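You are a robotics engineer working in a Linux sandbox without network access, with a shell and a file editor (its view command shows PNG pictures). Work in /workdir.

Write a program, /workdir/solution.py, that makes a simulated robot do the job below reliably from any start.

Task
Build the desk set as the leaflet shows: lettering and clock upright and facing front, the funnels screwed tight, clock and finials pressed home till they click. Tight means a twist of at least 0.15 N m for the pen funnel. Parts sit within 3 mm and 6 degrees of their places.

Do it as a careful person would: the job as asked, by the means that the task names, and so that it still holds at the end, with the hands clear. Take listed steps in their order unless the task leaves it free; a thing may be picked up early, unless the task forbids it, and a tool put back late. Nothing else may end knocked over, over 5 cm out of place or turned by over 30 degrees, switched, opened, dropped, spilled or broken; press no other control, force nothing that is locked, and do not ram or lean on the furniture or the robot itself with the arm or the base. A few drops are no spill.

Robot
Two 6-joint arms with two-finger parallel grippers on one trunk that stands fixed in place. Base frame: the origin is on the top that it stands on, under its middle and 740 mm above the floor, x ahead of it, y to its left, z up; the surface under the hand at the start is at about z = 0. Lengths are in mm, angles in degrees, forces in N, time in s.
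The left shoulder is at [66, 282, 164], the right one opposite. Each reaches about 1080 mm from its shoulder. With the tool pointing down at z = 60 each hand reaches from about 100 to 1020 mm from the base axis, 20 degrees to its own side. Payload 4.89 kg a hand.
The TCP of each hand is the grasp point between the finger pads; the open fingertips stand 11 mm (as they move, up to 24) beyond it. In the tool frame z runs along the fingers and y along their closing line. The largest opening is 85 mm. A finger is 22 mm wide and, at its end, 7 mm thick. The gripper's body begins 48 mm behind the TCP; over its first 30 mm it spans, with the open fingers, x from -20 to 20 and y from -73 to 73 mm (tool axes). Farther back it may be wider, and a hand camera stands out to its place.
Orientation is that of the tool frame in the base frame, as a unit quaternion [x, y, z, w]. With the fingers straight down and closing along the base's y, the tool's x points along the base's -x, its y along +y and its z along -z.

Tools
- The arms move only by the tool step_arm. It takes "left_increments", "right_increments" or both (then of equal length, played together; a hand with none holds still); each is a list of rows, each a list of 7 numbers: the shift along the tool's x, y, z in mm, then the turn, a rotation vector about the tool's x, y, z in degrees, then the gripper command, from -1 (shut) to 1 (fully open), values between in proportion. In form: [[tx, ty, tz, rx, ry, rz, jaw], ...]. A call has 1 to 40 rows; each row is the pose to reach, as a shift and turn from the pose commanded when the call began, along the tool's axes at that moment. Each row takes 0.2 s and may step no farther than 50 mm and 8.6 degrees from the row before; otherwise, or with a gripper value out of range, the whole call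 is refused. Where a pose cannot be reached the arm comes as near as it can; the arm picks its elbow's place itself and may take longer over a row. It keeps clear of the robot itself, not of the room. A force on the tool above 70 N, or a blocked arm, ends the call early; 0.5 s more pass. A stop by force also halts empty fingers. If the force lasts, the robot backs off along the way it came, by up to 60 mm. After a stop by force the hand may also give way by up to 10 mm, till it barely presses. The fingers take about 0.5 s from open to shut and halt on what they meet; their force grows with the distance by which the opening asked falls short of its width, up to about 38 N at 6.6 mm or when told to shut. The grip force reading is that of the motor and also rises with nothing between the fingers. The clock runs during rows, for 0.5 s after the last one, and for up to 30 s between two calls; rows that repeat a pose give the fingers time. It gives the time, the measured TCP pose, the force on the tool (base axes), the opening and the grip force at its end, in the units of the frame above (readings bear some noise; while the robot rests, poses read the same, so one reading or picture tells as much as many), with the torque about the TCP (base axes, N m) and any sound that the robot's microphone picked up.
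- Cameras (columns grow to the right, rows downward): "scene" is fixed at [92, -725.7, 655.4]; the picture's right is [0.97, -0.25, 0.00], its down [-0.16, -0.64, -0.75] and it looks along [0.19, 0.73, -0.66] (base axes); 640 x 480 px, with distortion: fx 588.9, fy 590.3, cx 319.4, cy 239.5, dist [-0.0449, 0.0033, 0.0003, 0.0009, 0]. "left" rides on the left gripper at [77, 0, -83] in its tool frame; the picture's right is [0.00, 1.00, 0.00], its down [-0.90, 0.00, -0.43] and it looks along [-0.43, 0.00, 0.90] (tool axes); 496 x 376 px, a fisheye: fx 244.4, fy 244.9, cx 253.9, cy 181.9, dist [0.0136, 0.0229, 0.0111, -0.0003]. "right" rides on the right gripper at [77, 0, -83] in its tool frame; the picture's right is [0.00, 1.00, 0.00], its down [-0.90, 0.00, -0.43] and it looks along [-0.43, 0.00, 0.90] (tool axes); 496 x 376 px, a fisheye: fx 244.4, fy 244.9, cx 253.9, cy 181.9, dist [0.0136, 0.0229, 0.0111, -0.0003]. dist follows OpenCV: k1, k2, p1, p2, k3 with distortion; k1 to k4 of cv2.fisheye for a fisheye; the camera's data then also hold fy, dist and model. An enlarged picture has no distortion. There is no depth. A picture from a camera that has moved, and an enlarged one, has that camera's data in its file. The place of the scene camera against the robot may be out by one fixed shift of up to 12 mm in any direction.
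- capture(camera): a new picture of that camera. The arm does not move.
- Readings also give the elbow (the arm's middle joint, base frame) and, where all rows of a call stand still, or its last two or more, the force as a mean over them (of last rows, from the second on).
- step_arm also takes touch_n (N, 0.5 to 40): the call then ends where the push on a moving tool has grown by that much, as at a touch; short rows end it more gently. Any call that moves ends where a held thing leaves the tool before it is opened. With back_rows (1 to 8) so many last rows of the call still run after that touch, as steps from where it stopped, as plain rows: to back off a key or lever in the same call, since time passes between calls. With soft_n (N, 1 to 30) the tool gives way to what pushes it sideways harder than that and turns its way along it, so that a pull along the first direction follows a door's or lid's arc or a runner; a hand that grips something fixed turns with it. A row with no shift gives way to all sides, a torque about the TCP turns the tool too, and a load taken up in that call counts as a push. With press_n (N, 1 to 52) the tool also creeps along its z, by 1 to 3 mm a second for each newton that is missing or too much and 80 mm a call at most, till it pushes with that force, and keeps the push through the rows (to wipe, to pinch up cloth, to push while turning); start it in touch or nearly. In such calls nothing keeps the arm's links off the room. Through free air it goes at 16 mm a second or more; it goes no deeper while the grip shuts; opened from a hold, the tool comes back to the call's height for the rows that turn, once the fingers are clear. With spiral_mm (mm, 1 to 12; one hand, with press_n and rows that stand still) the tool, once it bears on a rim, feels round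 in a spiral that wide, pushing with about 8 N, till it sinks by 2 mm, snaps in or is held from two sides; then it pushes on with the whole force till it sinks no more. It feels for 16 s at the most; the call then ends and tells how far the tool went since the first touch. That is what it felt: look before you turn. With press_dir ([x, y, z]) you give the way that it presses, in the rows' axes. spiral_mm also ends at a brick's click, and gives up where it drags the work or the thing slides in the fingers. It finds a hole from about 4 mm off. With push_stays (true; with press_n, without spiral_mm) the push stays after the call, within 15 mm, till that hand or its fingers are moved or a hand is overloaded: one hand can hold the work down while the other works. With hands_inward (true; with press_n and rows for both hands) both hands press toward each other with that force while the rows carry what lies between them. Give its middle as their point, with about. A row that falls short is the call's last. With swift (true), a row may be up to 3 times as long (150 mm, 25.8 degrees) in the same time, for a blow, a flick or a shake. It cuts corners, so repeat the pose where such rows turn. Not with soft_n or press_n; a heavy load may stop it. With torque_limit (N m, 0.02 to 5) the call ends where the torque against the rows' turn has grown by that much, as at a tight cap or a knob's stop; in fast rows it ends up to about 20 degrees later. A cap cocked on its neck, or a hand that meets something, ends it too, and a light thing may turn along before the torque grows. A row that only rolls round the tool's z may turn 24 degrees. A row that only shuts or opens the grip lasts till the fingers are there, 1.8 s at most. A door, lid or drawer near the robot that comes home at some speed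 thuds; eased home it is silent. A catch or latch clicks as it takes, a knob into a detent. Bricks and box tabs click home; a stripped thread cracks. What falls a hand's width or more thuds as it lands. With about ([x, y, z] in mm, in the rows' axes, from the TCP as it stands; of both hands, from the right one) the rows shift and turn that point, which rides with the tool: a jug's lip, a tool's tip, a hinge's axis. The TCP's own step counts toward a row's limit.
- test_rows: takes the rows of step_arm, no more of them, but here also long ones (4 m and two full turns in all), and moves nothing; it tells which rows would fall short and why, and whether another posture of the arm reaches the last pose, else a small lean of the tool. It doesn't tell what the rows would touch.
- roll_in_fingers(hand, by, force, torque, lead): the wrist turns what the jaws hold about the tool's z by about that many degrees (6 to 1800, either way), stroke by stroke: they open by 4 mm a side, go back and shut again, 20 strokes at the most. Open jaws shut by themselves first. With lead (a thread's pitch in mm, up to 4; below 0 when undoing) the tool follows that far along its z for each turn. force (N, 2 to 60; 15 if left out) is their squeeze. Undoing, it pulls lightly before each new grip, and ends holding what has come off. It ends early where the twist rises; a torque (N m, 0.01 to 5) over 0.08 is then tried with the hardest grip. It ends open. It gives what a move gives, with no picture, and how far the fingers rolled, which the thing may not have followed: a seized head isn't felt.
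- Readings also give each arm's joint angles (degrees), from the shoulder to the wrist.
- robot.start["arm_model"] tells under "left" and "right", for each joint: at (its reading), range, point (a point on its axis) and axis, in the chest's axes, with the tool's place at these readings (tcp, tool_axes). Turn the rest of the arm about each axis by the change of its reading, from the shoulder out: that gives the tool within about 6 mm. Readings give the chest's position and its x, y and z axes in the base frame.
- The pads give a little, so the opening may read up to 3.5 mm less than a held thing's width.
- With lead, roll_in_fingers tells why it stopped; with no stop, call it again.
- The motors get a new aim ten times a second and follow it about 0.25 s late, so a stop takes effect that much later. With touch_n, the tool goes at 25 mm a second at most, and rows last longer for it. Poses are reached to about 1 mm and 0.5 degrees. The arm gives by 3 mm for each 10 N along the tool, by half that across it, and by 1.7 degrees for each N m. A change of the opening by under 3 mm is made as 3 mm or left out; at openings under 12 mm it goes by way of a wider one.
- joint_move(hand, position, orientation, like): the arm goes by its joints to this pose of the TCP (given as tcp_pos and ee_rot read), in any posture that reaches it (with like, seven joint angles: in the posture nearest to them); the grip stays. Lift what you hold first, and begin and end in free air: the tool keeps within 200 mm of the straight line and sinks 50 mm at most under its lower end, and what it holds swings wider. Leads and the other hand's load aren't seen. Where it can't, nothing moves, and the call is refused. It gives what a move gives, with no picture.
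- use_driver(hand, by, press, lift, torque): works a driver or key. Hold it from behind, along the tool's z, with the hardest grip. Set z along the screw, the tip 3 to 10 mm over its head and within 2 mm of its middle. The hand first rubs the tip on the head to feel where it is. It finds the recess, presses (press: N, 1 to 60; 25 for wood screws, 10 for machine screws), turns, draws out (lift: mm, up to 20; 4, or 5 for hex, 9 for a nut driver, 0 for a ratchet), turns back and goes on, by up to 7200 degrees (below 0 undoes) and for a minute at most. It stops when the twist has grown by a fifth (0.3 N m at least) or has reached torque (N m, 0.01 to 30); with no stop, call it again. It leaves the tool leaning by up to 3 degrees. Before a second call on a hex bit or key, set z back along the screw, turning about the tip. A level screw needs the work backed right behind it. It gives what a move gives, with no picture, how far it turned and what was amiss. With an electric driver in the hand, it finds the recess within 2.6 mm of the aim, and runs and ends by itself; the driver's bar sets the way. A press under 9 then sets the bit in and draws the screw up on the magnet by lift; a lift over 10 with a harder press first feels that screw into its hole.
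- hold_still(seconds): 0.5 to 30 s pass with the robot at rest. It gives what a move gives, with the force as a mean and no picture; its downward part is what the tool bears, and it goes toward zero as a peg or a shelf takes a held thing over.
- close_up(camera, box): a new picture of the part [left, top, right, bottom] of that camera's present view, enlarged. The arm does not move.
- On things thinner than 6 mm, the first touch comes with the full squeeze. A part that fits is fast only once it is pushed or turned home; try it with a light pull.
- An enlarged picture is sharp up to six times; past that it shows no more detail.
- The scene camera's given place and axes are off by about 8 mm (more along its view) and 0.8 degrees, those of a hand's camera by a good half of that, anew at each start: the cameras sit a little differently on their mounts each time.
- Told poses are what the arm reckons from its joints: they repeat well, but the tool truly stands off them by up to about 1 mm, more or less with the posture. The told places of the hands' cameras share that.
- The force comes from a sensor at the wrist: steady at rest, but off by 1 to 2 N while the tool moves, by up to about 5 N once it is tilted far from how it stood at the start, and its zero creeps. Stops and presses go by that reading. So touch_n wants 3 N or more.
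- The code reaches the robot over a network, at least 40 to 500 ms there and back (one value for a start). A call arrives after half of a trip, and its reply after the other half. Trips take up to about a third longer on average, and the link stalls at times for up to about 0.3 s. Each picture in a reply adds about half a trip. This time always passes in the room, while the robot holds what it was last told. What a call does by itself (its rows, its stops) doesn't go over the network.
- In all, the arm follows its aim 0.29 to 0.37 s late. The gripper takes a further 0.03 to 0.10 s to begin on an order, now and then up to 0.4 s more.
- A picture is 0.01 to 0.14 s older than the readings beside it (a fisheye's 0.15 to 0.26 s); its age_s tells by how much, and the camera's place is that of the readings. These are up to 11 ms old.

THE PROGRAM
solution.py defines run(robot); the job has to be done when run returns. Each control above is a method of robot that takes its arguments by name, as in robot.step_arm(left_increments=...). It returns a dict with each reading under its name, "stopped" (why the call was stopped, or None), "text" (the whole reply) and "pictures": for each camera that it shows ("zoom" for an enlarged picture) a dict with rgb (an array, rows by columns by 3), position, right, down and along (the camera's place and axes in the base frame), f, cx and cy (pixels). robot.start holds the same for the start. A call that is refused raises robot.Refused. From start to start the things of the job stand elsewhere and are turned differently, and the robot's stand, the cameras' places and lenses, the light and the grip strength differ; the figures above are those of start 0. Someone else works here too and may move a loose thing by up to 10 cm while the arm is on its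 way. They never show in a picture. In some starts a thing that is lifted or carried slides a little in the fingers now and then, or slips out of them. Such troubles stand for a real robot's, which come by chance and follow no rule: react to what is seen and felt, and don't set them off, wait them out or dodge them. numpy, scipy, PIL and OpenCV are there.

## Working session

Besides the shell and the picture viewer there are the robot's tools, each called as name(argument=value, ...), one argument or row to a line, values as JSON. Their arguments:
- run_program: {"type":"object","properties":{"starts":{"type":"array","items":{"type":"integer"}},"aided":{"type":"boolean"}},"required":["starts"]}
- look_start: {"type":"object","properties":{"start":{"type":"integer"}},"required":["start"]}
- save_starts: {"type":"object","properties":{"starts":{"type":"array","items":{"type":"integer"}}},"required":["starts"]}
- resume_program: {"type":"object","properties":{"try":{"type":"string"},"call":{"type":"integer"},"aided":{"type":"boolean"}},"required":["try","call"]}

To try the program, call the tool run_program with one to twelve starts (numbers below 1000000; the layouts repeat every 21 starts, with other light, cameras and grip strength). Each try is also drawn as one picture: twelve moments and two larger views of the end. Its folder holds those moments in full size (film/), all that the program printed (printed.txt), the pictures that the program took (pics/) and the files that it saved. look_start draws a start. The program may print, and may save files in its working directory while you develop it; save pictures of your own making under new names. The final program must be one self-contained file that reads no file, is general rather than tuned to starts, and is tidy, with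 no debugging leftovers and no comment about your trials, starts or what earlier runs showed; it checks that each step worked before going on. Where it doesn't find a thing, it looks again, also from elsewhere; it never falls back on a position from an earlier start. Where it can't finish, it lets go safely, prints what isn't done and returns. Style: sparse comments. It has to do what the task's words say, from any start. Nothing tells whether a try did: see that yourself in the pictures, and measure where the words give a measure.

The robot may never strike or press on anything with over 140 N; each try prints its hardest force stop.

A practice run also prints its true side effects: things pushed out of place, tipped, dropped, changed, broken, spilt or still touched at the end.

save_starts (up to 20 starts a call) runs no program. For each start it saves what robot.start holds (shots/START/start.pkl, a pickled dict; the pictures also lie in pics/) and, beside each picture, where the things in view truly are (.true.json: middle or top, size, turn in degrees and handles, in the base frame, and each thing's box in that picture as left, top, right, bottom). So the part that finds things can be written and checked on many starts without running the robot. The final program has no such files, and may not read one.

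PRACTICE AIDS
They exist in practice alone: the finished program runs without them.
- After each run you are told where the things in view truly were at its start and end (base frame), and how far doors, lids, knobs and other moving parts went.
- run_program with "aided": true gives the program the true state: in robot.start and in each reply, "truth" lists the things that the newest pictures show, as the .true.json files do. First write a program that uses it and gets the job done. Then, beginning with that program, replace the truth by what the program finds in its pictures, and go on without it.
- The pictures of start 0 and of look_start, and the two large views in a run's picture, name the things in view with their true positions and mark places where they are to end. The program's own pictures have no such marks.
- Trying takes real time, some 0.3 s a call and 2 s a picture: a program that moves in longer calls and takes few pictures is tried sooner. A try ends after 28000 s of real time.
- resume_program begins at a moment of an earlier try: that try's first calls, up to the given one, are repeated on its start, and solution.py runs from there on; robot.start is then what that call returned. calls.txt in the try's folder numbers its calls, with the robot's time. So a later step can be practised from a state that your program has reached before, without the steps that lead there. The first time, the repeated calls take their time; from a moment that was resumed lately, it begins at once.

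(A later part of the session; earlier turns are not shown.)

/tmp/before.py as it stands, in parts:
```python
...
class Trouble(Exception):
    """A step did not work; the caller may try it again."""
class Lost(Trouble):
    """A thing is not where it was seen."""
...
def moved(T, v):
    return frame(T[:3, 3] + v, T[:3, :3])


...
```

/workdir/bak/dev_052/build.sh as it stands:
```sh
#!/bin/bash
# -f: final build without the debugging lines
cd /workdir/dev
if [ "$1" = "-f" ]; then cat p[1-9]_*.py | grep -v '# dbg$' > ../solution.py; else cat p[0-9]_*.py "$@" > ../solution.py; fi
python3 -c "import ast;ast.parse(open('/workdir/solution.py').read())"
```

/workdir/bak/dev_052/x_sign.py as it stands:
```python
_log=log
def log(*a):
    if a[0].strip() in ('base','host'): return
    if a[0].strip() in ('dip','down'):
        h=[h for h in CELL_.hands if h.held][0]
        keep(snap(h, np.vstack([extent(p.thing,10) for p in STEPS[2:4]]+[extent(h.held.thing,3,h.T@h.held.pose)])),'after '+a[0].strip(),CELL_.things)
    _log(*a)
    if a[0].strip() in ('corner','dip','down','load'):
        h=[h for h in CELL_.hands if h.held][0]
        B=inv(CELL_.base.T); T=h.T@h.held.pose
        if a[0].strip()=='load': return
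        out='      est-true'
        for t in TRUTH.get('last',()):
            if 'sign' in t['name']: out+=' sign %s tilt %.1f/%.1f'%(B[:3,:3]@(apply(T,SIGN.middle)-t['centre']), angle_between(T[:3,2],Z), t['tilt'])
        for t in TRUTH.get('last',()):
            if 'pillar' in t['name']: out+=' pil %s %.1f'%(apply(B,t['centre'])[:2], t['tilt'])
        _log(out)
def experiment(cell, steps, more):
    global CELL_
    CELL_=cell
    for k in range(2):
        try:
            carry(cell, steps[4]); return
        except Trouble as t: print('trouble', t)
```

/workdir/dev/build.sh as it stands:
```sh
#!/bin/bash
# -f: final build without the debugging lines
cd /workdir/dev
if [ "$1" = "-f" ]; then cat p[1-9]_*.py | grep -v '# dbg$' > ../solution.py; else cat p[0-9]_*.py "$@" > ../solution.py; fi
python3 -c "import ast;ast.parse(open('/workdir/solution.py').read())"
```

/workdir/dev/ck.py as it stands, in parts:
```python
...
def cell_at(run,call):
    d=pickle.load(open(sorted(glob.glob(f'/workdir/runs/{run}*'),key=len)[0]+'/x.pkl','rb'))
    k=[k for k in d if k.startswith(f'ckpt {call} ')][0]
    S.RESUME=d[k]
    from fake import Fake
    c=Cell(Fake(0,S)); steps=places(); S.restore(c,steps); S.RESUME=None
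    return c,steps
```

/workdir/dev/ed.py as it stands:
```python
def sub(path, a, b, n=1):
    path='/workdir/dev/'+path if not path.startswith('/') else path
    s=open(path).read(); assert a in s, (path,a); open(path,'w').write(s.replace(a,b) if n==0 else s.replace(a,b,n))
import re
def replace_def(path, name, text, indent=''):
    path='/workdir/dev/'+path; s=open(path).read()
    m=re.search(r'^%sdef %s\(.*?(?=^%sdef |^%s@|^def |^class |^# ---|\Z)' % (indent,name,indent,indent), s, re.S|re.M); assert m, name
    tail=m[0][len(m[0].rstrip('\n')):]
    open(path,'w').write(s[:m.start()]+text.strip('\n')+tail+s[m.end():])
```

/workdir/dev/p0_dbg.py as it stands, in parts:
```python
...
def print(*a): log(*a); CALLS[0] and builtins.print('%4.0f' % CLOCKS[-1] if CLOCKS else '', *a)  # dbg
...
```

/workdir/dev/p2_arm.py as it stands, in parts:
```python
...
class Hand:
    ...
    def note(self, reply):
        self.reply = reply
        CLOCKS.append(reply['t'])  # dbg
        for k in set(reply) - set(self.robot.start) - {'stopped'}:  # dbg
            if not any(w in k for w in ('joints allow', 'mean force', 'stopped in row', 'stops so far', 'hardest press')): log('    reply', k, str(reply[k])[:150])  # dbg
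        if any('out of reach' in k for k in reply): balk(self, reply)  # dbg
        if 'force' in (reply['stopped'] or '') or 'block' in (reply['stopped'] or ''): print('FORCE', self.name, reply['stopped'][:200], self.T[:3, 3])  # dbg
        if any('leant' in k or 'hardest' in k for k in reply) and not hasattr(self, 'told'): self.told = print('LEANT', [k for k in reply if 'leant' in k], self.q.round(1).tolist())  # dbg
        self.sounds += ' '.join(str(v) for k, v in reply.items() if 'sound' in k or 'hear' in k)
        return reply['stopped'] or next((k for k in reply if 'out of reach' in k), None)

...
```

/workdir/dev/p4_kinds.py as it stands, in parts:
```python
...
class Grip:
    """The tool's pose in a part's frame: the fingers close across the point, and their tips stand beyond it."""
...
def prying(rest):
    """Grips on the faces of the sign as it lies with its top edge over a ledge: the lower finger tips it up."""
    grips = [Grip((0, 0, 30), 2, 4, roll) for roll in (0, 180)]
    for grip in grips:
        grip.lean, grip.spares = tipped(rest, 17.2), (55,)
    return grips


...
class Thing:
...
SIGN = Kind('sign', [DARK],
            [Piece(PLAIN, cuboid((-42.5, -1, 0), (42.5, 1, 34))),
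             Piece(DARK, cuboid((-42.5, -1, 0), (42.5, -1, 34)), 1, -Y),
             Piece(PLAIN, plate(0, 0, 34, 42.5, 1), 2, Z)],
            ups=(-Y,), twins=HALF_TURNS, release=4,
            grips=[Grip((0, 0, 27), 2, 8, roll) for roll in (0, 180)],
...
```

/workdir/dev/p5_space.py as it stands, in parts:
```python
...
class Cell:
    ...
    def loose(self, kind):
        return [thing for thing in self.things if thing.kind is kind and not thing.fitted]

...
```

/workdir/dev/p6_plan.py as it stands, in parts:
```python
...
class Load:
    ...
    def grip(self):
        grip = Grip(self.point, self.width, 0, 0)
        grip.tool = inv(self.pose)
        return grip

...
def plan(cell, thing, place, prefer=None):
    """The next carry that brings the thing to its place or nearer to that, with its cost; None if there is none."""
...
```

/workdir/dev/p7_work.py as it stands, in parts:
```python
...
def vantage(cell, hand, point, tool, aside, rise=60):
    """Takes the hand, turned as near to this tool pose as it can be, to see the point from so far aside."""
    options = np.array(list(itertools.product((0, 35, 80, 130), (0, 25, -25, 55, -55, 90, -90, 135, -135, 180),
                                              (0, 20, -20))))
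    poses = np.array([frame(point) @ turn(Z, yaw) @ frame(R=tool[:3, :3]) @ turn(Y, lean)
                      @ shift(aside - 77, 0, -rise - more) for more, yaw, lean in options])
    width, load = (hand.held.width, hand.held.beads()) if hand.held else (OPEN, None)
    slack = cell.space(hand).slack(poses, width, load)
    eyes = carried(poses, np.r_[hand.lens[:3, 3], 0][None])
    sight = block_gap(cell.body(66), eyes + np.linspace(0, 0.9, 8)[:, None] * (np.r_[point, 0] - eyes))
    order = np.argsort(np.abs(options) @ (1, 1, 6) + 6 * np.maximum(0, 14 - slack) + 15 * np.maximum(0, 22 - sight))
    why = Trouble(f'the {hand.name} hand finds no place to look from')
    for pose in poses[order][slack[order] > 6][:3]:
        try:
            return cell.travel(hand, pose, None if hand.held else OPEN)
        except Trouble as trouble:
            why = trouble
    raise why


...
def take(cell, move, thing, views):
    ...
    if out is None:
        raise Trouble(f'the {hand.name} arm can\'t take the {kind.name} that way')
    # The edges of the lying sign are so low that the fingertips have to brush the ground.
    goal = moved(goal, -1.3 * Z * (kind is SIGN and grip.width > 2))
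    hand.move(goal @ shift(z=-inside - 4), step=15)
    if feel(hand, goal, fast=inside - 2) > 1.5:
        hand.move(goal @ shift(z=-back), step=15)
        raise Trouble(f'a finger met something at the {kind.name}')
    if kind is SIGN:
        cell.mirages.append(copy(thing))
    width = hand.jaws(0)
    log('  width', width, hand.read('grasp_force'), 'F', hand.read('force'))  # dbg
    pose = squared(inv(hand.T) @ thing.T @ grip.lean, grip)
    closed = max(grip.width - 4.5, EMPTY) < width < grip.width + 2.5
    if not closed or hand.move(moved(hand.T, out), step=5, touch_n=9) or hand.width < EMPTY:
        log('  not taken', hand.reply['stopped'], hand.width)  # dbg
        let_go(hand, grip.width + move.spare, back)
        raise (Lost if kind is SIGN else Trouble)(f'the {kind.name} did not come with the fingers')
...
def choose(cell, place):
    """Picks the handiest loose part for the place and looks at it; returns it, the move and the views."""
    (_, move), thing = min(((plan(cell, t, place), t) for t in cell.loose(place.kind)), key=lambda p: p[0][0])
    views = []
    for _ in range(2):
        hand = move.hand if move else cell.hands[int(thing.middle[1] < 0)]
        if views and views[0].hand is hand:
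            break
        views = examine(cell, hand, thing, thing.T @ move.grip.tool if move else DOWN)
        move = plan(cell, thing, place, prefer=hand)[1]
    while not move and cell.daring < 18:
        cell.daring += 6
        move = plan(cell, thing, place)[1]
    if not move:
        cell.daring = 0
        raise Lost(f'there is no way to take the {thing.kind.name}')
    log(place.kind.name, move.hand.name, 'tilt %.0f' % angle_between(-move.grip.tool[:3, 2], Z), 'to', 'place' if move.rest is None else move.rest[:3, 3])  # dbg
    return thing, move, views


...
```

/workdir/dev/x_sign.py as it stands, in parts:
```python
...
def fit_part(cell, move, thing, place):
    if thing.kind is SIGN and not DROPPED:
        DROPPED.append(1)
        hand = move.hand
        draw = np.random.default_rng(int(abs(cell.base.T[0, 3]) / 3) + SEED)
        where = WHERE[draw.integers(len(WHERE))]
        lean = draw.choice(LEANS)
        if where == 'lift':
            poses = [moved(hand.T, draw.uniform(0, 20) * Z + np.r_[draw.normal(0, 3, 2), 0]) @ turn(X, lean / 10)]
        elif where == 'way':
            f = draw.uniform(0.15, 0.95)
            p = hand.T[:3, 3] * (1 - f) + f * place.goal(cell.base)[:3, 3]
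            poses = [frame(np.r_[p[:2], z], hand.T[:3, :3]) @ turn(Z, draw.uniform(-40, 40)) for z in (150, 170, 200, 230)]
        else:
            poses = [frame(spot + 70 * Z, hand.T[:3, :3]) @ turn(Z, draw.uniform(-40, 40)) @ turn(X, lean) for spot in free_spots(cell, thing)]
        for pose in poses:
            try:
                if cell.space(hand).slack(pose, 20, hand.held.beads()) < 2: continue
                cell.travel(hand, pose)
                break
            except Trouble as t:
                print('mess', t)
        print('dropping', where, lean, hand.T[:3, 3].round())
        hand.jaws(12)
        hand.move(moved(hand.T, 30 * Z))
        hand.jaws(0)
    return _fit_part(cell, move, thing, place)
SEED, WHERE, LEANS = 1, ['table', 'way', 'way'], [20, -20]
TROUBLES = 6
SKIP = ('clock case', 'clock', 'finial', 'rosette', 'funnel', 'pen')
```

```bash
cd /workdir; for s in 69 71; do echo == $s; awk '/dropping/{f=1} f' runs/057_start$s/log.txt | cut -c1-230 | sed 's/found \[.*\(.sign., [^)]*)\).*missing/found \1 missing/; s/found \[(.base.*missing/found - missing/' | grep -v "base \[\|verify\|ckpt" | head -50; done; grep -n "def patches_like_sign" -B22 -A75 dev/p4_tfind.py
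```

```text
== 69
 261 dropping way -20 [315. 176. 150.]
 266 Trying again: the sign slipped.
 300 found [('base', 274, -19, 19), ('rack', 335, 228, 18), ('pen', 399, 275, 81), ('pen', 417, 224, 81), ('board', 349, -250, 6), ("neighbour's work", 264, -508, 18), ("neighbour's work", 320, 664, 18), ("neighbour's work", 376, 
 340   examined sign left [np.float64(0.0)] [-4.21 -3.25 -3.84]
 340 Trying again: the sign is not where it was.
 366 found [('base', 274, -19, 20), ('rack', 335, 228, 18), ('pen', 399, 275, 81), ('pen', 417, 224, 81), ('board', 349, -250, 6), ("neighbour's work", 264, -508, 18), ("neighbour's work", 320, 664, 18), ("neighbour's work", 376, 
 401   examined sign right [0.61] [ 1.38  0.67 -3.11]
 401   marks [ 0.   -1.84  0.   -1.77]
 412   marks [ 0.   -2.11  0.   -2.51]
 419   marks [ 0.   -2.99  0.   -4.04]
 431   marks [ 0.   -4.08  0.   -5.32]
 431   at [301.43 -29.74  12.57] axis [-0.82 -0.02  0.57] yaw -89.9 False
 431 Trying again: there is no way to take the sign.
 466 found [('base', 274, -19, 20), ('rack', 335, 228, 18), ('pen', 399, 275, 81), ('pen', 417, 224, 81), ('board', 350, -250, 6), ("neighbour's work", 264, -508, 18), ("neighbour's work", 320, 664, 18), ("neighbour's work", 376, 
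 500   examined sign right [0.66] [ 1.59  1.1  -4.2 ]
 500   marks [ 0.   -1.86  0.   -1.79]
 512   marks [ 0.   -2.1   0.   -2.53]
 518   marks [ 0.   -2.99  0.   -4.05]
 530   marks [ 0.   -4.06  0.   -5.31]
 530   at [301.62 -30.    13.24] axis [-0.82 -0.02  0.58] yaw -89.9 False
 530 Trying again: there is no way to take the sign.
 566 found [('base', 274, -19, 20), ('rack', 335, 228, 18), ('pen', 399, 275, 81), ('pen', 417, 224, 81), ('board', 349, -250, 6), ("neighbour's work", 264, -512, 18), ("neighbour's work", 320, 664, 18), ("neighbour's work", 376, 
 606   examined sign left [0.1] [-1.48  0.26  0.04]
 606 Trying again: the sign is not where it was.
 636 found [('base', 275, -19, 20), ('rack', 334, 228, 18), ('pen', 399, 275, 81), ('pen', 417, 224, 81), ('board', 349, -250, 6), ("neighbour's work", 264, -508, 18), ("neighbour's work", 320, 664, 18), ("neighbour's work", 376, 
 675   examined sign left [np.float64(0.22)] [-6.   -5.19  0.21]
 675 Trying again: the sign is not where it was.
 703 found [('base', 274, -19, 20), ('rack', 335, 228, 18), ('pen', 399, 275, 81), ('pen', 417, 224, 81), ('board', 350, -250, 6), ("neighbour's work", 264, -508, 18), ("neighbour's work", 320, 664, 18), ("neighbour's work", 376, 
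 742   examined sign left [0.43] [-0.91 -0.1  -1.5 ]
 742   marks [ 0.   -1.62  0.   -1.91]
 742   at [361.49  53.48  -5.15] axis [-0.95 -0.   -0.31] yaw -90.1 False
 742 Trying again: there is no way to take the sign.
 750 Not done: clock case, clock, sign, finial, finial, rosette, rosette, funnel, funnel, pen, pen.
== 71
 264 dropping way -20 [268.  47. 170.]
 265     reply heard thud
 268 Trying again: the sign slipped.
 304 found [('base', 190, -59, 20), ('rack', 326, 192, 18), ('pen', 387, 242, 81), ('pen', 407, 191, 81), ('board', 359, -305, 6), ("neighbour's work", 300, -524, 18), ("neighbour's work", 320, 648, 18), ('leaflet', 521, -247, 42)
 350   examined sign left [np.float64(0.38)] [-0.07 -0.33  0.07]
 350 Trying again: the sign is not where it was.
 380 found [('base', 190, -59, 20), ('rack', 326, 192, 18), ('pen', 387, 243, 81), ('pen', 407, 192, 81), ('board', 359, -305, 6), ("neighbour's work", 300, -524, 18), ("neighbour's work", 320, 648, 18), ('leaflet', 521, -247, 42)
 426   examined sign left [np.float64(0.32)] [ 0.4  -1.28  0.13]
 426 Trying again: the sign is not where it was.
 453 found [('base', 190, -59, 20), ('rack', 326, 192, 18), ('pen', 387, 242, 81), ('pen', 407, 192, 81), ('board', 359, -305, 6), ("neighbour's work", 300, -524, 18), ("neighbour's work", 320, 648, 18), ('leaflet', 521, -247, 42)
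 518 found [('base', 190, -60, 19), ('rack', 326, 192, 18), ('pen', 386, 243, 81), ('pen', 407, 192, 81), ('board', 359, -305, 6), ("neighbour's work", 316, -524, 18), ("neighbour's work", 324, 652, 18), ('leaflet', 521, -247, 42)
 554   examined sign right [0.16] [ 0.39 -1.19  1.93]
 554 Trying again: the sign is not where it was.
 588 found [('base', 190, -59, 20), ('rack', 326, 192, 18), ('pen', 387, 242, 81), ('pen', 407, 191, 81), ('board', 359, -305, 6), ("neighbour's work", 300, -524, 18), ("neighbour's work", 320, 648, 18), ('leaflet', 521, -247, 42)
 653 found [('base', 190, -60, 20), ('rack', 327, 192, 18), ('pen', 387, 242, 81), ('pen', 407, 192, 81), ('board', 359, -305, 6), ("neighbour's work", 316, -524, 18), ("neighbour's work", 324, 652, 18), ('leaflet', 521, -247, 42)
 711 Trying again: no sign is to be seen.
 743 found [('base', 190, -59, 20), ('rack', 326, 192, 18), ('pen', 387, 242, 81), ('pen', 407, 192, 81), ('board', 359, -305, 6), ("neighbour's work", 300, -524, 18), ("neighbour's work", 320, 648, 18), ('leaflet', 521, -247, 42)
 809 found [('base', 190, -60, 20), ('rack', 326, 192, 18), ('pen', 387, 242, 81), ('pen', 407, 192, 81), ('board', 359, -305, 6), ("neighbour's work", 316, -524, 18), ("neighbour's work", 324, 652, 18), ('leaflet', 521, -247, 42)
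 867 Trying again: no sign is to be seen.
 902 found [('base', 190, -59, 20), ('rack', 326, 192, 18), ('pen', 387, 242, 81), ('pen', 407, 192, 81), ('board', 359, -305, 6), ("neighbour's work", 300, -524, 18), ("neighbour's work", 320, 648, 18), ('leaflet', 521, -247, 42)
 968 found [('base', 190, -60, 20), ('rack', 326, 192, 18), ('pen', 387, 242, 81), ('pen', 407, 192, 81), ('board', 359, -305, 6), ("neighbour's work", 316, -524, 18), ("neighbour's work", 324, 652, 18), ('leaflet', 521, -247, 42)
1025 Trying again: no sign is to be seen.
1030 Not done: clock case, clock, sign, finial, finial, rosette, rosette, funnel, funnel, pen, pen.
184-    for _, view, uv in sorted(patches, key=lambda p: -p[0]):
185-        if sum(np.linalg.norm(view.project(t.middle) - uv) < 0.4 * kind.radius * view.scale(t.middle)
186-               for _, t in found) > 2:
187-            continue
188-        like = np.pad(np.float32(likes[view]), MARGIN)
189-        tried = sorted((centred(view, like, probe, T, scenes[view]) for T in guesses_at(kind, view, uv, things)),
190-                       key=lambda g: -g[0])
191-        scored = [(agreement(t, views, scenes), t) for t in (Thing(kind, T) for score, T in tried[:8] if score > 0.3)]
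192-        for score, thing in sorted(scored, key=lambda s: -s[0])[:2]:
193-            if score > 0.2:
194-                flat = np.abs(thing.T[2, :3]).max() > 0.9999
195-                share = laid_on(thing, views, (4, 4, 1, 1, 1, 10) if flat else (4, 4, 3, 8, 8, 10),
196-                                (4, 3, 2, 1.5, 1), things)
197-                found.append((agreement(thing, views, scenes) * (0.5 + 0.5 * share), thing))
198-    return found
199-
200-
201-def doubts(thing, mirages):
202-    """How often a closer look has not found such a thing there."""
203-    return sum(old.kind is thing.kind and np.linalg.norm(old.middle - thing.middle) < 15 for old in mirages)
204-
205-
206:def patches_like_sign(view, things):
207-    """The level poses of patches of the sign's size that are darker or lighter than all round them."""
208-    for light in np.geomspace(0.1, 1.6, 45):
209-        contours = cv2.findContours(np.uint8(view.balanced[..., 1] > light), cv2.RETR_LIST, cv2.CHAIN_APPROX_NONE)[0]
210-        for uv in [contour[:, 0] for contour in contours if 100 < len(contour) < 700]:
211-            level = support(things, view.on_level(uv.mean(0), 15))[0]
212-            rim = np.float32(view.on_level(uv, level + 2)[:, :2])
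213-            (x, y), sides, yaw = cv2.minAreaRect(rim)
214-            if 68 < max(sides) < 102 and 24 < min(sides) < 44 and cv2.contourArea(rim) > 0.8 * np.prod(sides):
215-                yield upright((x, y, level), yaw + 90 * (sides[0] < sides[1]))
216-
217-
218-def find_sign(views, things, mirages):
219-    """The sign, as a list. Edge-on it hardly shows, so it counts as racked till it has been handled or missed."""
220-    found = [(1.05, Thing(SIGN, t.T @ shift(z=24), RACK_TOP, t)) for t in things if t.kind is RACK]
221-    if any(t.kind is SIGN for t in mirages):
222-        guesses = {tuple(T[:2, 3] // 12): T for view in views for T in patches_like_sign(view, things)}
223-        for T, rest in itertools.product(guesses.values(), (FACE_UP, FACE_DOWN)):
224-            sign = Thing(SIGN, T @ rest)
225-            share = laid_on(sign, views, (6, 6, 6, 12, 12, 6), WIDE[1:], things)
226-            sign.seat = support(things, sign.middle)[1]
227-            found += [(share, sign)] * (not barred(things, sign.middle * [1, 1, 0] + 5 * Z))
228-    found = [(score - 0.22 * doubts(sign, mirages), sign) for score, sign in found]
229-    return [sign for score, sign in sorted(found, key=lambda f: f[0])[-1:] if score > 0.45]
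230-
231-
232-def find_parts(wanted, views, things, mirages):
233-    """Finds as many of the wanted kinds (a list, with repeats) as the views show; finds that proved false rank last."""
234-    wanted, found = list(wanted), []
235-    scored = [c for kind in dict.fromkeys(wanted) for c in candidates(kind, views, things)]
236-    for score, thing in sorted(scored, key=lambda c: doubts(c[1], mirages) - c[0]):
237-        taken = block_gap([b for t in found for b in t.blocks()], np.r_[thing.middle, 0.0][None]) < 3
238-        if (score > 0.3 + 0.15 * doubts(thing, mirages) and thing.kind in wanted
239-                and not taken and not barred(things, thing.middle)):
240-            thing.seat = support(things, thing.middle)[1]
241-            wanted.remove(thing.kind)
242-            found.append(thing)
243-    return found
244-
245-
246-def settle(thing, things):
247-    """Sets a pose that is nearly a plain rest exactly so; of a lying round thing it turns the x axis upward."""
248-    kind, middle = thing.kind, thing.middle
249-    R = thing.T[:3, :3]
250-    if kind.round and abs(R[2, 2]) < 0.95:
251-        y = unit(np.cross(R[:, 2], Z))
252-        R = np.c_[np.cross(y, R[:, 2]), y, R[:, 2]]
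253-    thing.T = frame(middle - R @ kind.middle, R)
254-    level = support(things, middle)[0]
255-    for rest, twin in itertools.product(kind.rests[:3 if kind is CASE else 2], kind.twins):
256-        up = R @ (rest @ twin)[2, :3]
257-        height = level + apply(rest, kind.middle)[2]
258-        if angle_between(up, Z) < 5 and abs(middle[2] - height) < 2.5:
259-            R = turn(unit(np.cross(up, Z)), angle_between(up, Z))[:3, :3] @ R
260-            thing.T = frame(np.r_[middle[:2], height] - R @ kind.middle, R)
261-            return True
262-    return False
263-
264-
265-def orient_board(things):
266-    """The board's short pegs are at the finials' end."""
267-    for board in [t for t in things if t.kind is BOARD]:
268-        ends = [apply(inv(board.T), t.middle)[1] * (1 if t.kind is FUNNEL else -1) for t in things
269-                if t.kind in (FINIAL, FUNNEL) and support(things, t.middle)[1] is board]
270-        board.T = board.T @ turn(Z, 180 * (sum(ends) < 0))
```

```bash
cd /workdir; for s in 74 79; do echo == $s; awk '/dropping/{f=1} f' runs/057_start$s/log.txt | cut -c1-400 | sed 's/found \[.*\(.sign., [^)]*)\).*missing/found \1 missing/; s/found \[(.base.*missing/found - missing/' | cut -c1-170| grep -v "base \[\|verify\|ckpt\|host\|corner\|upper" | head -90; done
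```

```text
== 74
 255 dropping table 20 [287. 308.  69.]
 260 Trying again: the sign slipped.
 294 found [('base', 178, -91, 20), ('rack', 249, 168, 18), ('pen', 325, 191, 81), ('pen', 324, 136, 81), ('board', 362, -286, 6), ("neighbour's work", 312, -516, 18), ("
 332   examined sign right [0.85] [-1.15 -0.88  1.51]
 332   marks [ 0.   -2.12  0.   -1.97]
 332   at [280.88 307.66   1.66] axis [-0.72 -0.7  -0.  ] yaw -45.6 True
 332 sign right tilt 90 to [190.46 135.72  37.  ]
 338   pre-grasp [ 0.42  0.3  -0.04  0.08 -0.22  0.12]
 342   feel  left -0.18 off [ 0.24  0.15  0.16 -0.1  -0.1   0.2 ] F [ 0.  -0.2  1. ] 
 344   width 33.9 31.6 F [ 0.6 -1.2  4.4]
 353 FORCE right stopped in row 5 (right hand): the force on the tool changed by as much as was asked; the commanded pose now lies on the row's line, as far along as the 
 353   feel stopped in row 5 ( left 1.45 off [-0.5  -0.02 -1.66 -0.04  0.06 -0.18] F [ 0.  -0.3  2.4] 
 375   examined sign left [1.0] [ 2.45  1.16 -0.69]
 375   marks [ 0.   -3.17  0.   -2.06]
 375   at [191.38 119.83  36.56] axis [-0.04 -1.    0.  ] yaw -2.2 True
 375 sign left tilt 90 to [227.43 134.34  37.  ]
 384   pre-grasp [ 0.3  -0.03  0.01 -0.06  0.02  0.02]
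 387   feel  left 0.34 off [-0.25 -0.12 -0.31 -0.03  0.24 -0.24] F [-0.2 -0.1  1.6] 
 388   width 33.9 31.6 F [1.5 0.1 4.2]
 396   feel  left 0.74 off [ 0.12 -0.1  -0.73 -0.38 -0.06 -0.22] F [-0.1 -0.5  1. ] 
 409   examined sign left [1.0] [-0.5   1.1  -0.33]
 409   marks [ 0.   -2.99  0.   -1.96]
 409   at [226.4  118.49  36.71] axis [-0.04 -1.    0.  ] yaw -2.1 True
 409 sign left tilt 90 to [267.4  132.85  37.  ]
 418   pre-grasp [ 0.5   0.04  0.25 -0.08  0.06 -0.49]
 421   feel  left 0.24 off [ 0.25  0.16 -0.21 -0.1   0.2  -0.22] F [-0.2  1.   0.3] 
 423   width 33.9 31.9 F [-1.5  1.3  3.3]
 431   feel  left 0.54 off [-0.46 -0.28 -0.43  0.07 -0.14  0.05] F [-0.7  0.9  1.1] 
 447   examined sign left [1.0] [-0.04  1.26 -0.53]
 447   marks [ 0.   -3.1   0.   -1.89]
 447   at [267.11 116.75  36.67] axis [-0.05 -1.   -0.  ] yaw -2.6 True
 447 sign left tilt 90 to [267.4  132.85  37.  ]
 454   pre-grasp [ 0.47  0.12  0.24  0.01  0.05 -0.53]
 458   feel  left 0.10 off [-0.53  0.67 -0.1   0.06  0.37 -0.16] F [-0.6  1.   0.3] 
 459   width 33.9 31.9 F [-0.6  1.5  2.8]
 466   feel  left 0.44 off [ 0.04 -0.27 -0.47 -0.    0.15  0.29] F [-0.7  1.5  2.7] 
 483   examined sign left [1.0] [ 0.2   1.47 -0.35]
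 483   marks [ 0.   -3.15  0.   -2.  ]
 483   at [266.71 117.1   36.77] axis [-0.04 -1.   -0.  ] yaw -2.5 True
 483 sign left tilt 90 to [227.43 134.34  37.  ]
 489   pre-grasp [ 0.42  0.14  0.33 -0.    0.06 -0.52]
 492   feel  left 0.57 off [ 0.43  0.03 -0.53  0.16 -0.37 -0.01] F [-0.7  0.7  0. ] 
 494   width 33.9 32.1 F [-0.7  4.7  3.6]
 502 FORCE left stopped in row 5 (left hand): the force on the tool changed by as much as was asked; the commanded pose now lies on the row's line, as far along as the to
 502   feel stopped in row 5 ( left 0.58 off [ 0.17  0.19 -0.64  0.04  0.08 -0.17] F [-0.7  1.5  0.2] 
 514   examined sign left [1.0] [-0.67  1.19 -0.39]
 514   marks [ 0.  -3.2  0.  -2. ]
 514   at [225.78 118.66  36.76] axis [-0.03 -1.    0.  ] yaw -1.7 True
 514 sign left tilt 90 to [190.46 135.72  37.  ]
 523   pre-grasp [ 0.05 -0.24 -0.13 -0.06  0.   -0.01]
 526   feel  left 0.26 off [ 0.01  0.21 -0.25  0.07  0.22  0.05] F [-0.7 -0.3  0.9] 
 528   width 33.9 31.9 F [-1.4  0.1  4.5]
 535   feel  left 0.33 off [ 0.48  0.2  -0.21 -0.07  0.3   0.05] F [-0.4 -1.   1.7] 
 548   examined sign left [1.0] [-0.02  1.23 -0.51]
 548   marks [ 0.   -3.13  0.   -2.11]
 548   at [189.28 120.15  36.65] axis [-0.04 -1.    0.  ] yaw -2.1 True
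 548 sign left tilt 90 to [190.46 135.72  37.  ]
 557   pre-grasp [ 0.13 -0.07  0.03 -0.05  0.    0.05]
 560   feel  left -0.05 off [-0.25 -0.52  0.04  0.29  0.25 -0.  ] F [ 0.3 -0.8  1.4] 
 562   width 33.9 32.0 F [-2.   0.3  7.8]
 569   feel  left 0.48 off [ 0.18 -0.08 -0.45 -0.33 -0.19  0.25] F [-0.5 -0.4  1.5] 
 583   examined sign left [1.0] [ 0.24  1.26 -0.55]
 583   marks [ 0.   -3.18  0.   -2.14]
 583   at [190.1  119.93  36.57] axis [-0.04 -1.    0.  ] yaw -2.2 True
 583 sign left tilt 90 to [227.43 134.34  37.  ]
 591   pre-grasp [ 0.23 -0.09  0.01 -0.04 -0.01  0.04]
 594   feel  left -0.46 off [-0.31  0.27  0.44 -0.04  0.16 -0.01] F [-0.8 -0.5  1.4] 
 596   width 33.9 31.5 F [-1.6  0.2  8. ]
 604   feel  left 0.47 off [-0.16  0.31 -0.54  0.27  0.12  0.1 ] F [-1.   0.   2.8] 
 617   examined sign left [1.0] [ 0.12  1.6  -0.37]
 617   marks [ 0.   -3.14  0.   -1.86]
 617   at [227.18 119.11  36.81] axis [-0.04 -1.    0.  ] yaw -2.1 True
 617 sign left tilt 90 to [267.4  132.85  37.  ]
 626   pre-grasp [ 0.44 -0.04  0.36 -0.07  0.07 -0.51]
 629   feel  left 0.04 off [-0.45 -0.12 -0.11  0.27 -0.02  0.06] F [-0.4  0.3  0.3] 
 631   width 33.9 31.5 F [-1.3  1.   3. ]
 639   feel  left 0.36 off [-0.21  0.13 -0.31 -0.17  0.08 -0.03] F [-0.7  1.5  1.3] 
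 655   examined sign left [1.0] [-0.43  1.26 -0.54]
 655   marks [ 0.   -3.17  0.   -2.06]
 655   at [266.4  117.27  36.63] axis [-0.04 -1.   -0.  ] yaw -2.3 True
 655 sign left tilt 90 to [267.4  132.85  37.  ]
 662   pre-grasp [ 0.59  0.21  0.36 -0.02  0.06 -0.57]
 665   feel  left -0.06 off [-0.47  0.01  0.05  0.11  0.17  0.44] F [-0.9  0.3  0.1] 
 667   width 33.9 31.6 F [-1.5  1.4  3.4]
 674   feel  left 0.35 off [-0.67 -0.34 -0.23 -0.16  0.13 -0.03] F [-0.3  0.9  1.9] 
 690   examined sign left [1.0] [ 0.    1.08 -0.4 ]
 690   marks [ 0.   -3.16  0.   -2.08]
 690   at [267.27 116.59  36.72] axis [-0.03 -1.   -0.  ] yaw -1.9 True
 690 sign left tilt 90 to [227.43 134.34  37.  ]
 697   pre-grasp [ 0.55  0.03  0.03 -0.02  0.07 -0.59]
== 79
 419 dropping table 20 [417. 308.  70.]
 424 Trying again: the sign slipped.
 468 found [('base', 145, 172, 19), ('rack', 323, 420, 18), ('pen', 366, 484, 81), ('pen', 401, 443, 81), ('board', 344, -21, 6), ("neighbour's work", 316, -296, 18), ("n
 509   examined sign left [0.95] [ 0.38 -0.15  0.12]
 509   marks [ 0.   -2.59  0.   -1.74]
 509   at [409.02 318.58   0.36] axis [-0.71 -0.7   0.  ] yaw -45.6 True
 509 sign left tilt 90 to [299.33 357.75  37.  ]
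 517   pre-grasp [ 0.4  -0.17  0.22 -0.08  0.01  0.04]
 520   feel  left -0.34 off [-0.51 -0.35  0.26 -0.13 -0.18  0.27] F [1.2 0.4 1.4] 
 522   width 34.0 34.0 F [0.7 0.6 8.2]
 527 Trying again: the sign slipped.
 561 found [('base', 145, 172, 19), ('rack', 324, 420, 18), ('pen', 367, 484, 81), ('pen', 401, 443, 81), ('board', 344, -21, 6), ("neighbour's work", 300, -292, 18), ("n
 605   examined sign right [0.94] [-0.43 -1.28 -0.22]
 605   marks [ 0.   -2.53  0.   -1.87]
 605   at [389.27 314.61   0.52] axis [-0.86 -0.52 -0.  ] yaw -58.8 True
 605 sign right tilt 90 to [299.68 357.73  37.  ]
 612   pre-grasp [-0.1  -0.02  0.12  0.05 -0.22  0.19]
 615   feel  left -0.10 off [ 0.63 -0.03  0.05 -0.26  0.05  0.07] F [ 1.  -0.8 -0.3] 
 617   width 33.7 33.7 F [ 0.3 -0.5  3. ]
 619   not taken stopped in row 8 (right hand): the held thing left the tool; the commanded pose is now the measured one 0.0
 623 Trying again: the sign did not come with the fingers.
 661 found [('base', 145, 172, 19), ('rack', 323, 420, 18), ('pen', 367, 484, 81), ('pen', 401, 443, 81), ('board', 344, -20, 6), ("neighbour's work", 300, -296, 18), ("n
 703   examined sign right [np.float64(0.35)] [ 0.41 -0.15 -0.01]
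 703 Trying again: the sign is not where it was.
 742 found [('base', 145, 172, 19), ('rack', 324, 420, 18), ('pen', 367, 484, 81), ('pen', 401, 443, 81), ('board', 344, -19, 6), ("neighbour's work", 300, -296, 18), ("n
 783 Trying again: the right hand finds no place to look from.
 786 Trying again: the right hand finds no place to look from.
 788 Trying again: the right hand finds no place to look from.
 794 Not done: clock case, clock, sign, finial, finial, rosette, rosette, funnel, funnel, pen, pen.
```

```bash
cd /workdir; cat dev/ck.py; grep -n "ckpt" runs/057_start74/log.txt | head -20; awk '/dropping/{f=1} f' runs/057_start74/log.txt | cut -c1-170| grep -v "base \[\|verify\|ckpt\|host\|corner\|upper\|marks\|pre-grasp" | tail -52 | head -40
```

```text
from why import *
import pickle,glob
def cell_at(run,call):
    d=pickle.load(open(sorted(glob.glob(f'/workdir/runs/{run}*'),key=len)[0]+'/x.pkl','rb'))
    k=[k for k in d if k.startswith(f'ckpt {call} ')][0]
    S.RESUME=d[k]
    from fake import Fake
    c=Cell(Fake(0,S)); steps=places(); S.restore(c,steps); S.RESUME=None
    return c,steps
4: 109 ckpt 62 pillar
12: 164 ckpt 75 held pillar
20: 181 ckpt 86 pillar
28: 200 ckpt 98 held pillar
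39: 228 ckpt 112 sign
47: 251 ckpt 123 held sign
54: 294 ckpt 158 sign
62: 346 ckpt 170 held sign
65: 356 ckpt 176 sign
73: 391 ckpt 191 held sign
75: 399 ckpt 197 sign
83: 425 ckpt 208 held sign
85: 434 ckpt 214 sign
93: 461 ckpt 226 held sign
95: 470 ckpt 232 sign
103: 496 ckpt 244 held sign
106: 505 ckpt 250 sign
114: 530 ckpt 261 held sign
116: 538 ckpt 267 sign
124: 564 ckpt 278 held sign
 989 sign left tilt 90 to [227.43 134.34  37.  ]
1001   feel  left 0.38 off [-0.07  0.08 -0.38  0.2   0.21 -0.19] F [-0.7 -0.6  2.1] 
1002   width 33.6 31.5 F [-1.  -0.6  5.7]
1010   feel  left -0.13 off [-0.21  0.71  0.02  0.25 -0.05  0.21] F [-0.7 -0.7  1.3] 
1023   examined sign left [0.99] [ 0.01  1.4  -0.6 ]
1023   at [227.06 119.2   36.65] axis [-0.04 -1.    0.  ] yaw -2.4 True
1023 sign left tilt 90 to [267.4  132.85  37.  ]
1034   feel  left -0.03 off [-0.27 -0.11  0.02 -0.17 -0.14  0.  ] F [-0.3  1.1  0.3] 
1036   width 33.9 32.0 F [-0.7  0.8  3.8]
1044 FORCE left stopped in row 5 (left hand): the force on the tool changed by as much as was asked; the commanded pose now lies on the row's line, as far along as the to
1044   feel stopped in row 5 ( left 0.22 off [-0.25 -0.29 -0.17 -0.1  -0.03 -0.39] F [-0.5  0.9  0.5] 
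1059   examined sign left [1.0] [-0.52  1.54 -0.41]
1059   at [266.44 117.    36.72] axis [-0.03 -1.    0.  ] yaw -2.0 True
1059 sign left tilt 90 to [267.4  132.85  37.  ]
1070   feel  left -0.27 off [-0.11 -0.66  0.22 -0.07  0.18 -0.04] F [0.1 1.6 0.6] 
1071   width 33.9 31.6 F [-0.8  1.8  4.1]
1075 Trying again: the sign slipped.
1100 found [('base', 178, -91, 20), ('rack', 252, 145, 18), ('pen', 331, 169, 81), ('pen', 329, 120, 81), ('board', 362, -286, 6), ("neighbour's work", 304, -520, 18), ("
1138   examined sign left [np.float64(0.38)] [-1.22  0.1   0.01]
1138 Trying again: the sign is not where it was.
1161 found [('base', 178, -91, 20), ('rack', 252, 145, 18), ('pen', 331, 169, 81), ('pen', 330, 120, 81), ('board', 362, -286, 6), ("neighbour's work", 300, -520, 18), ("
1203   examined sign right [1.0] [-1.28  0.28  0.9 ]
1203   at [275.26 145.72  37.6 ] axis [-0.47 -0.89  0.  ] yaw -27.7 True
1203 sign right tilt 90 to [194.79 112.07  37.  ]
1212   feel  left -0.49 off [-0.41  0.97  0.43  0.07  0.21 -0.06] F [0.  0.3 1.4] 
1214   width 33.9 31.8 F [0.  1.3 4.1]
1222   feel  left 1.38 off [-0.47 -0.08 -1.31  0.35  0.18  0.13] F [ 0.  -0.9  5.1] 
1243   examined sign left [1.0] [ 1.9   0.33 -1.04]
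1243   at [196.44  95.1   36.38] axis [-0.02 -1.    0.  ] yaw -1.3 True
1243 sign left tilt 0 to [271.78 110.77  37.  ]
1259   feel  left -0.21 off [-0.24 -0.25  0.2  -0.02  0.2  -0.12] F [ 0.8  0.2 -0.5] 
1261   width 2.0 25.6 F [ 0.8  0.5 -0.3]
1278   feel  left 0.47 off [-0.32 -0.1  -0.67  0.28 -0.17  0.32] F [ 0.5  0.9 -0.5] 
1300   examined sign right [0.89, 0.89, 0.89, 0.88] [ 0.23  1.13 -0.48]
1300   at [271.23  94.48  36.34] axis [-0.01 -1.   -0.01] yaw 179.3 True
1300 sign right tilt 90 to [231.79 111.45  37.  ]
1324   feel  left 0.10 off [-0.49 -0.39 -0.23 -0.1  -0.14  0.13] F [ 0.4 -0.1  0.7] 
1325   width 33.9 31.8 F [-0.5  1.7  5.2]
1333   feel  left -0.04 off [ 0.64  0.07  0.17  0.01 -0.04  0.07] F [-0.3 -0.5  1.2] 
1354   examined sign right [0.91, 0.91, 0.91, 0.91] [-0.3   0.72 -0.35]
```

```bash
cd /workdir; python3 - <<'E'
import sys; sys.path.insert(0,'dev')
from ed import *
sub('p4_kinds.py',"grips = [Grip((0, 0, 30), 2, 4, roll) for roll in (0, 180)]","grips = [Grip((0, 0, 30), 2, beyond, roll, cost=8 - 2 * beyond) for beyond in (4, 2) for roll in (0, 180)]")
sub('p7_work.py',"""    if kind is SIGN:
        cell.mirages.append(copy(thing))""","""    if kind is SIGN and thing.sunk > 0:
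        cell.mirages.append(copy(thing))""")
sub('p7_work.py',"why = Trouble(f'the {hand.name} hand finds no place to look from')","why = Lost(f'the {hand.name} hand finds no place to look from')")
sub('p7_work.py',"""key=lambda p: p[0][0])
    views = []
""","""key=lambda p: p[0][0])
    views = []
    if not move:
        cell.mirages.append(copy(thing))
""")
sub('p2_arm.py',"if 'force' in (reply['stopped'] or '') or 'block' in (reply['stopped'] or ''):","if ('force' in (reply['stopped'] or '') or 'block' in (reply['stopped'] or '')) and 'as was asked' not in reply['stopped']:")
E
cat > /tmp/t.py <<'E'
from ck import *
for call in (176,197,214,232):
    c,steps=cell_at('057_start74',call)
    th=c.loose(SIGN)[0]
    pl=next(p for p in steps if p.kind is SIGN)
    for dy in (0,1.3,2.5):
        t=Thing(SIGN,moved(th.T,dy*Y)); t.seat=th.seat; t.oriented=True
        c.things=[x for x in c.things if x.kind is not SIGN]+[t]
        import time; t0=time.time()
        cost,m=plan(c,t,pl)
        print(call,dy,t.middle,round(cost),m.hand.name,m.grip.width,m.grip.cost,m.rest[:3,3],m.rest[2,1],round(time.time()-t0,1))
E
dev/build.sh; ./py /tmp/t.py
```

```text
 176 0 [188.93 118.74  37.03] 29 left 2 0 [267.4  132.85  37.  ] -1.0 3.4
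 176 1.3 [188.93 120.04  37.03] 33 left 2 4 [267.4  132.85  37.  ] -1.0 3.3
 176 2.5 [188.93 121.24  37.03] 33 left 2 4 [267.4  132.85  37.  ] -1.0 3.3
 197 0 [226.9  117.44  36.87] 29 left 2 0 [267.4  132.85  37.  ] -1.0 3.2
 197 1.3 [226.9  118.74  36.87] 33 left 2 4 [267.4  132.85  37.  ] -1.0 3.0
 197 2.5 [226.9  119.94  36.87] 33 left 2 4 [267.4  132.85  37.  ] -1.0 3.1
 214 0 [267.15 115.55  37.02] 29 left 2 0 [267.4  132.85  37.  ] -1.0 3.4
 214 1.3 [267.15 116.85  37.02] 33 left 2 4 [267.4  132.85  37.  ] -1.0 2.8
 214 2.5 [267.15 118.05  37.02] 33 left 2 4 [267.4  132.85  37.  ] -1.0 1.6
 232 0 [266.54 115.65  36.98] 29 left 2 0 [267.4  132.85  37.  ] -1.0 1.7
 232 1.3 [266.54 116.95  36.98] 33 left 2 4 [267.4  132.85  37.  ] -1.0 1.5
 232 2.5 [266.54 118.15  36.98] 33 left 2 4 [267.4  132.85  37.  ] -1.0 1.5
```

```bash
cd /workdir; sed -i "s/^SEED, WHERE, LEANS = .*/SEED, WHERE, LEANS = 2, ['table', 'way'], [12, -12]/; s/turn(Z, draw.uniform(-40, 40)) for z in/turn(Z, draw.uniform(-40, 40)) @ turn(X, lean) for z in/; s/^TROUBLES = 6/TROUBLES = 7/" dev/x_sign.py; dev/build.sh x_sign.py
```

```text
(no output)
```

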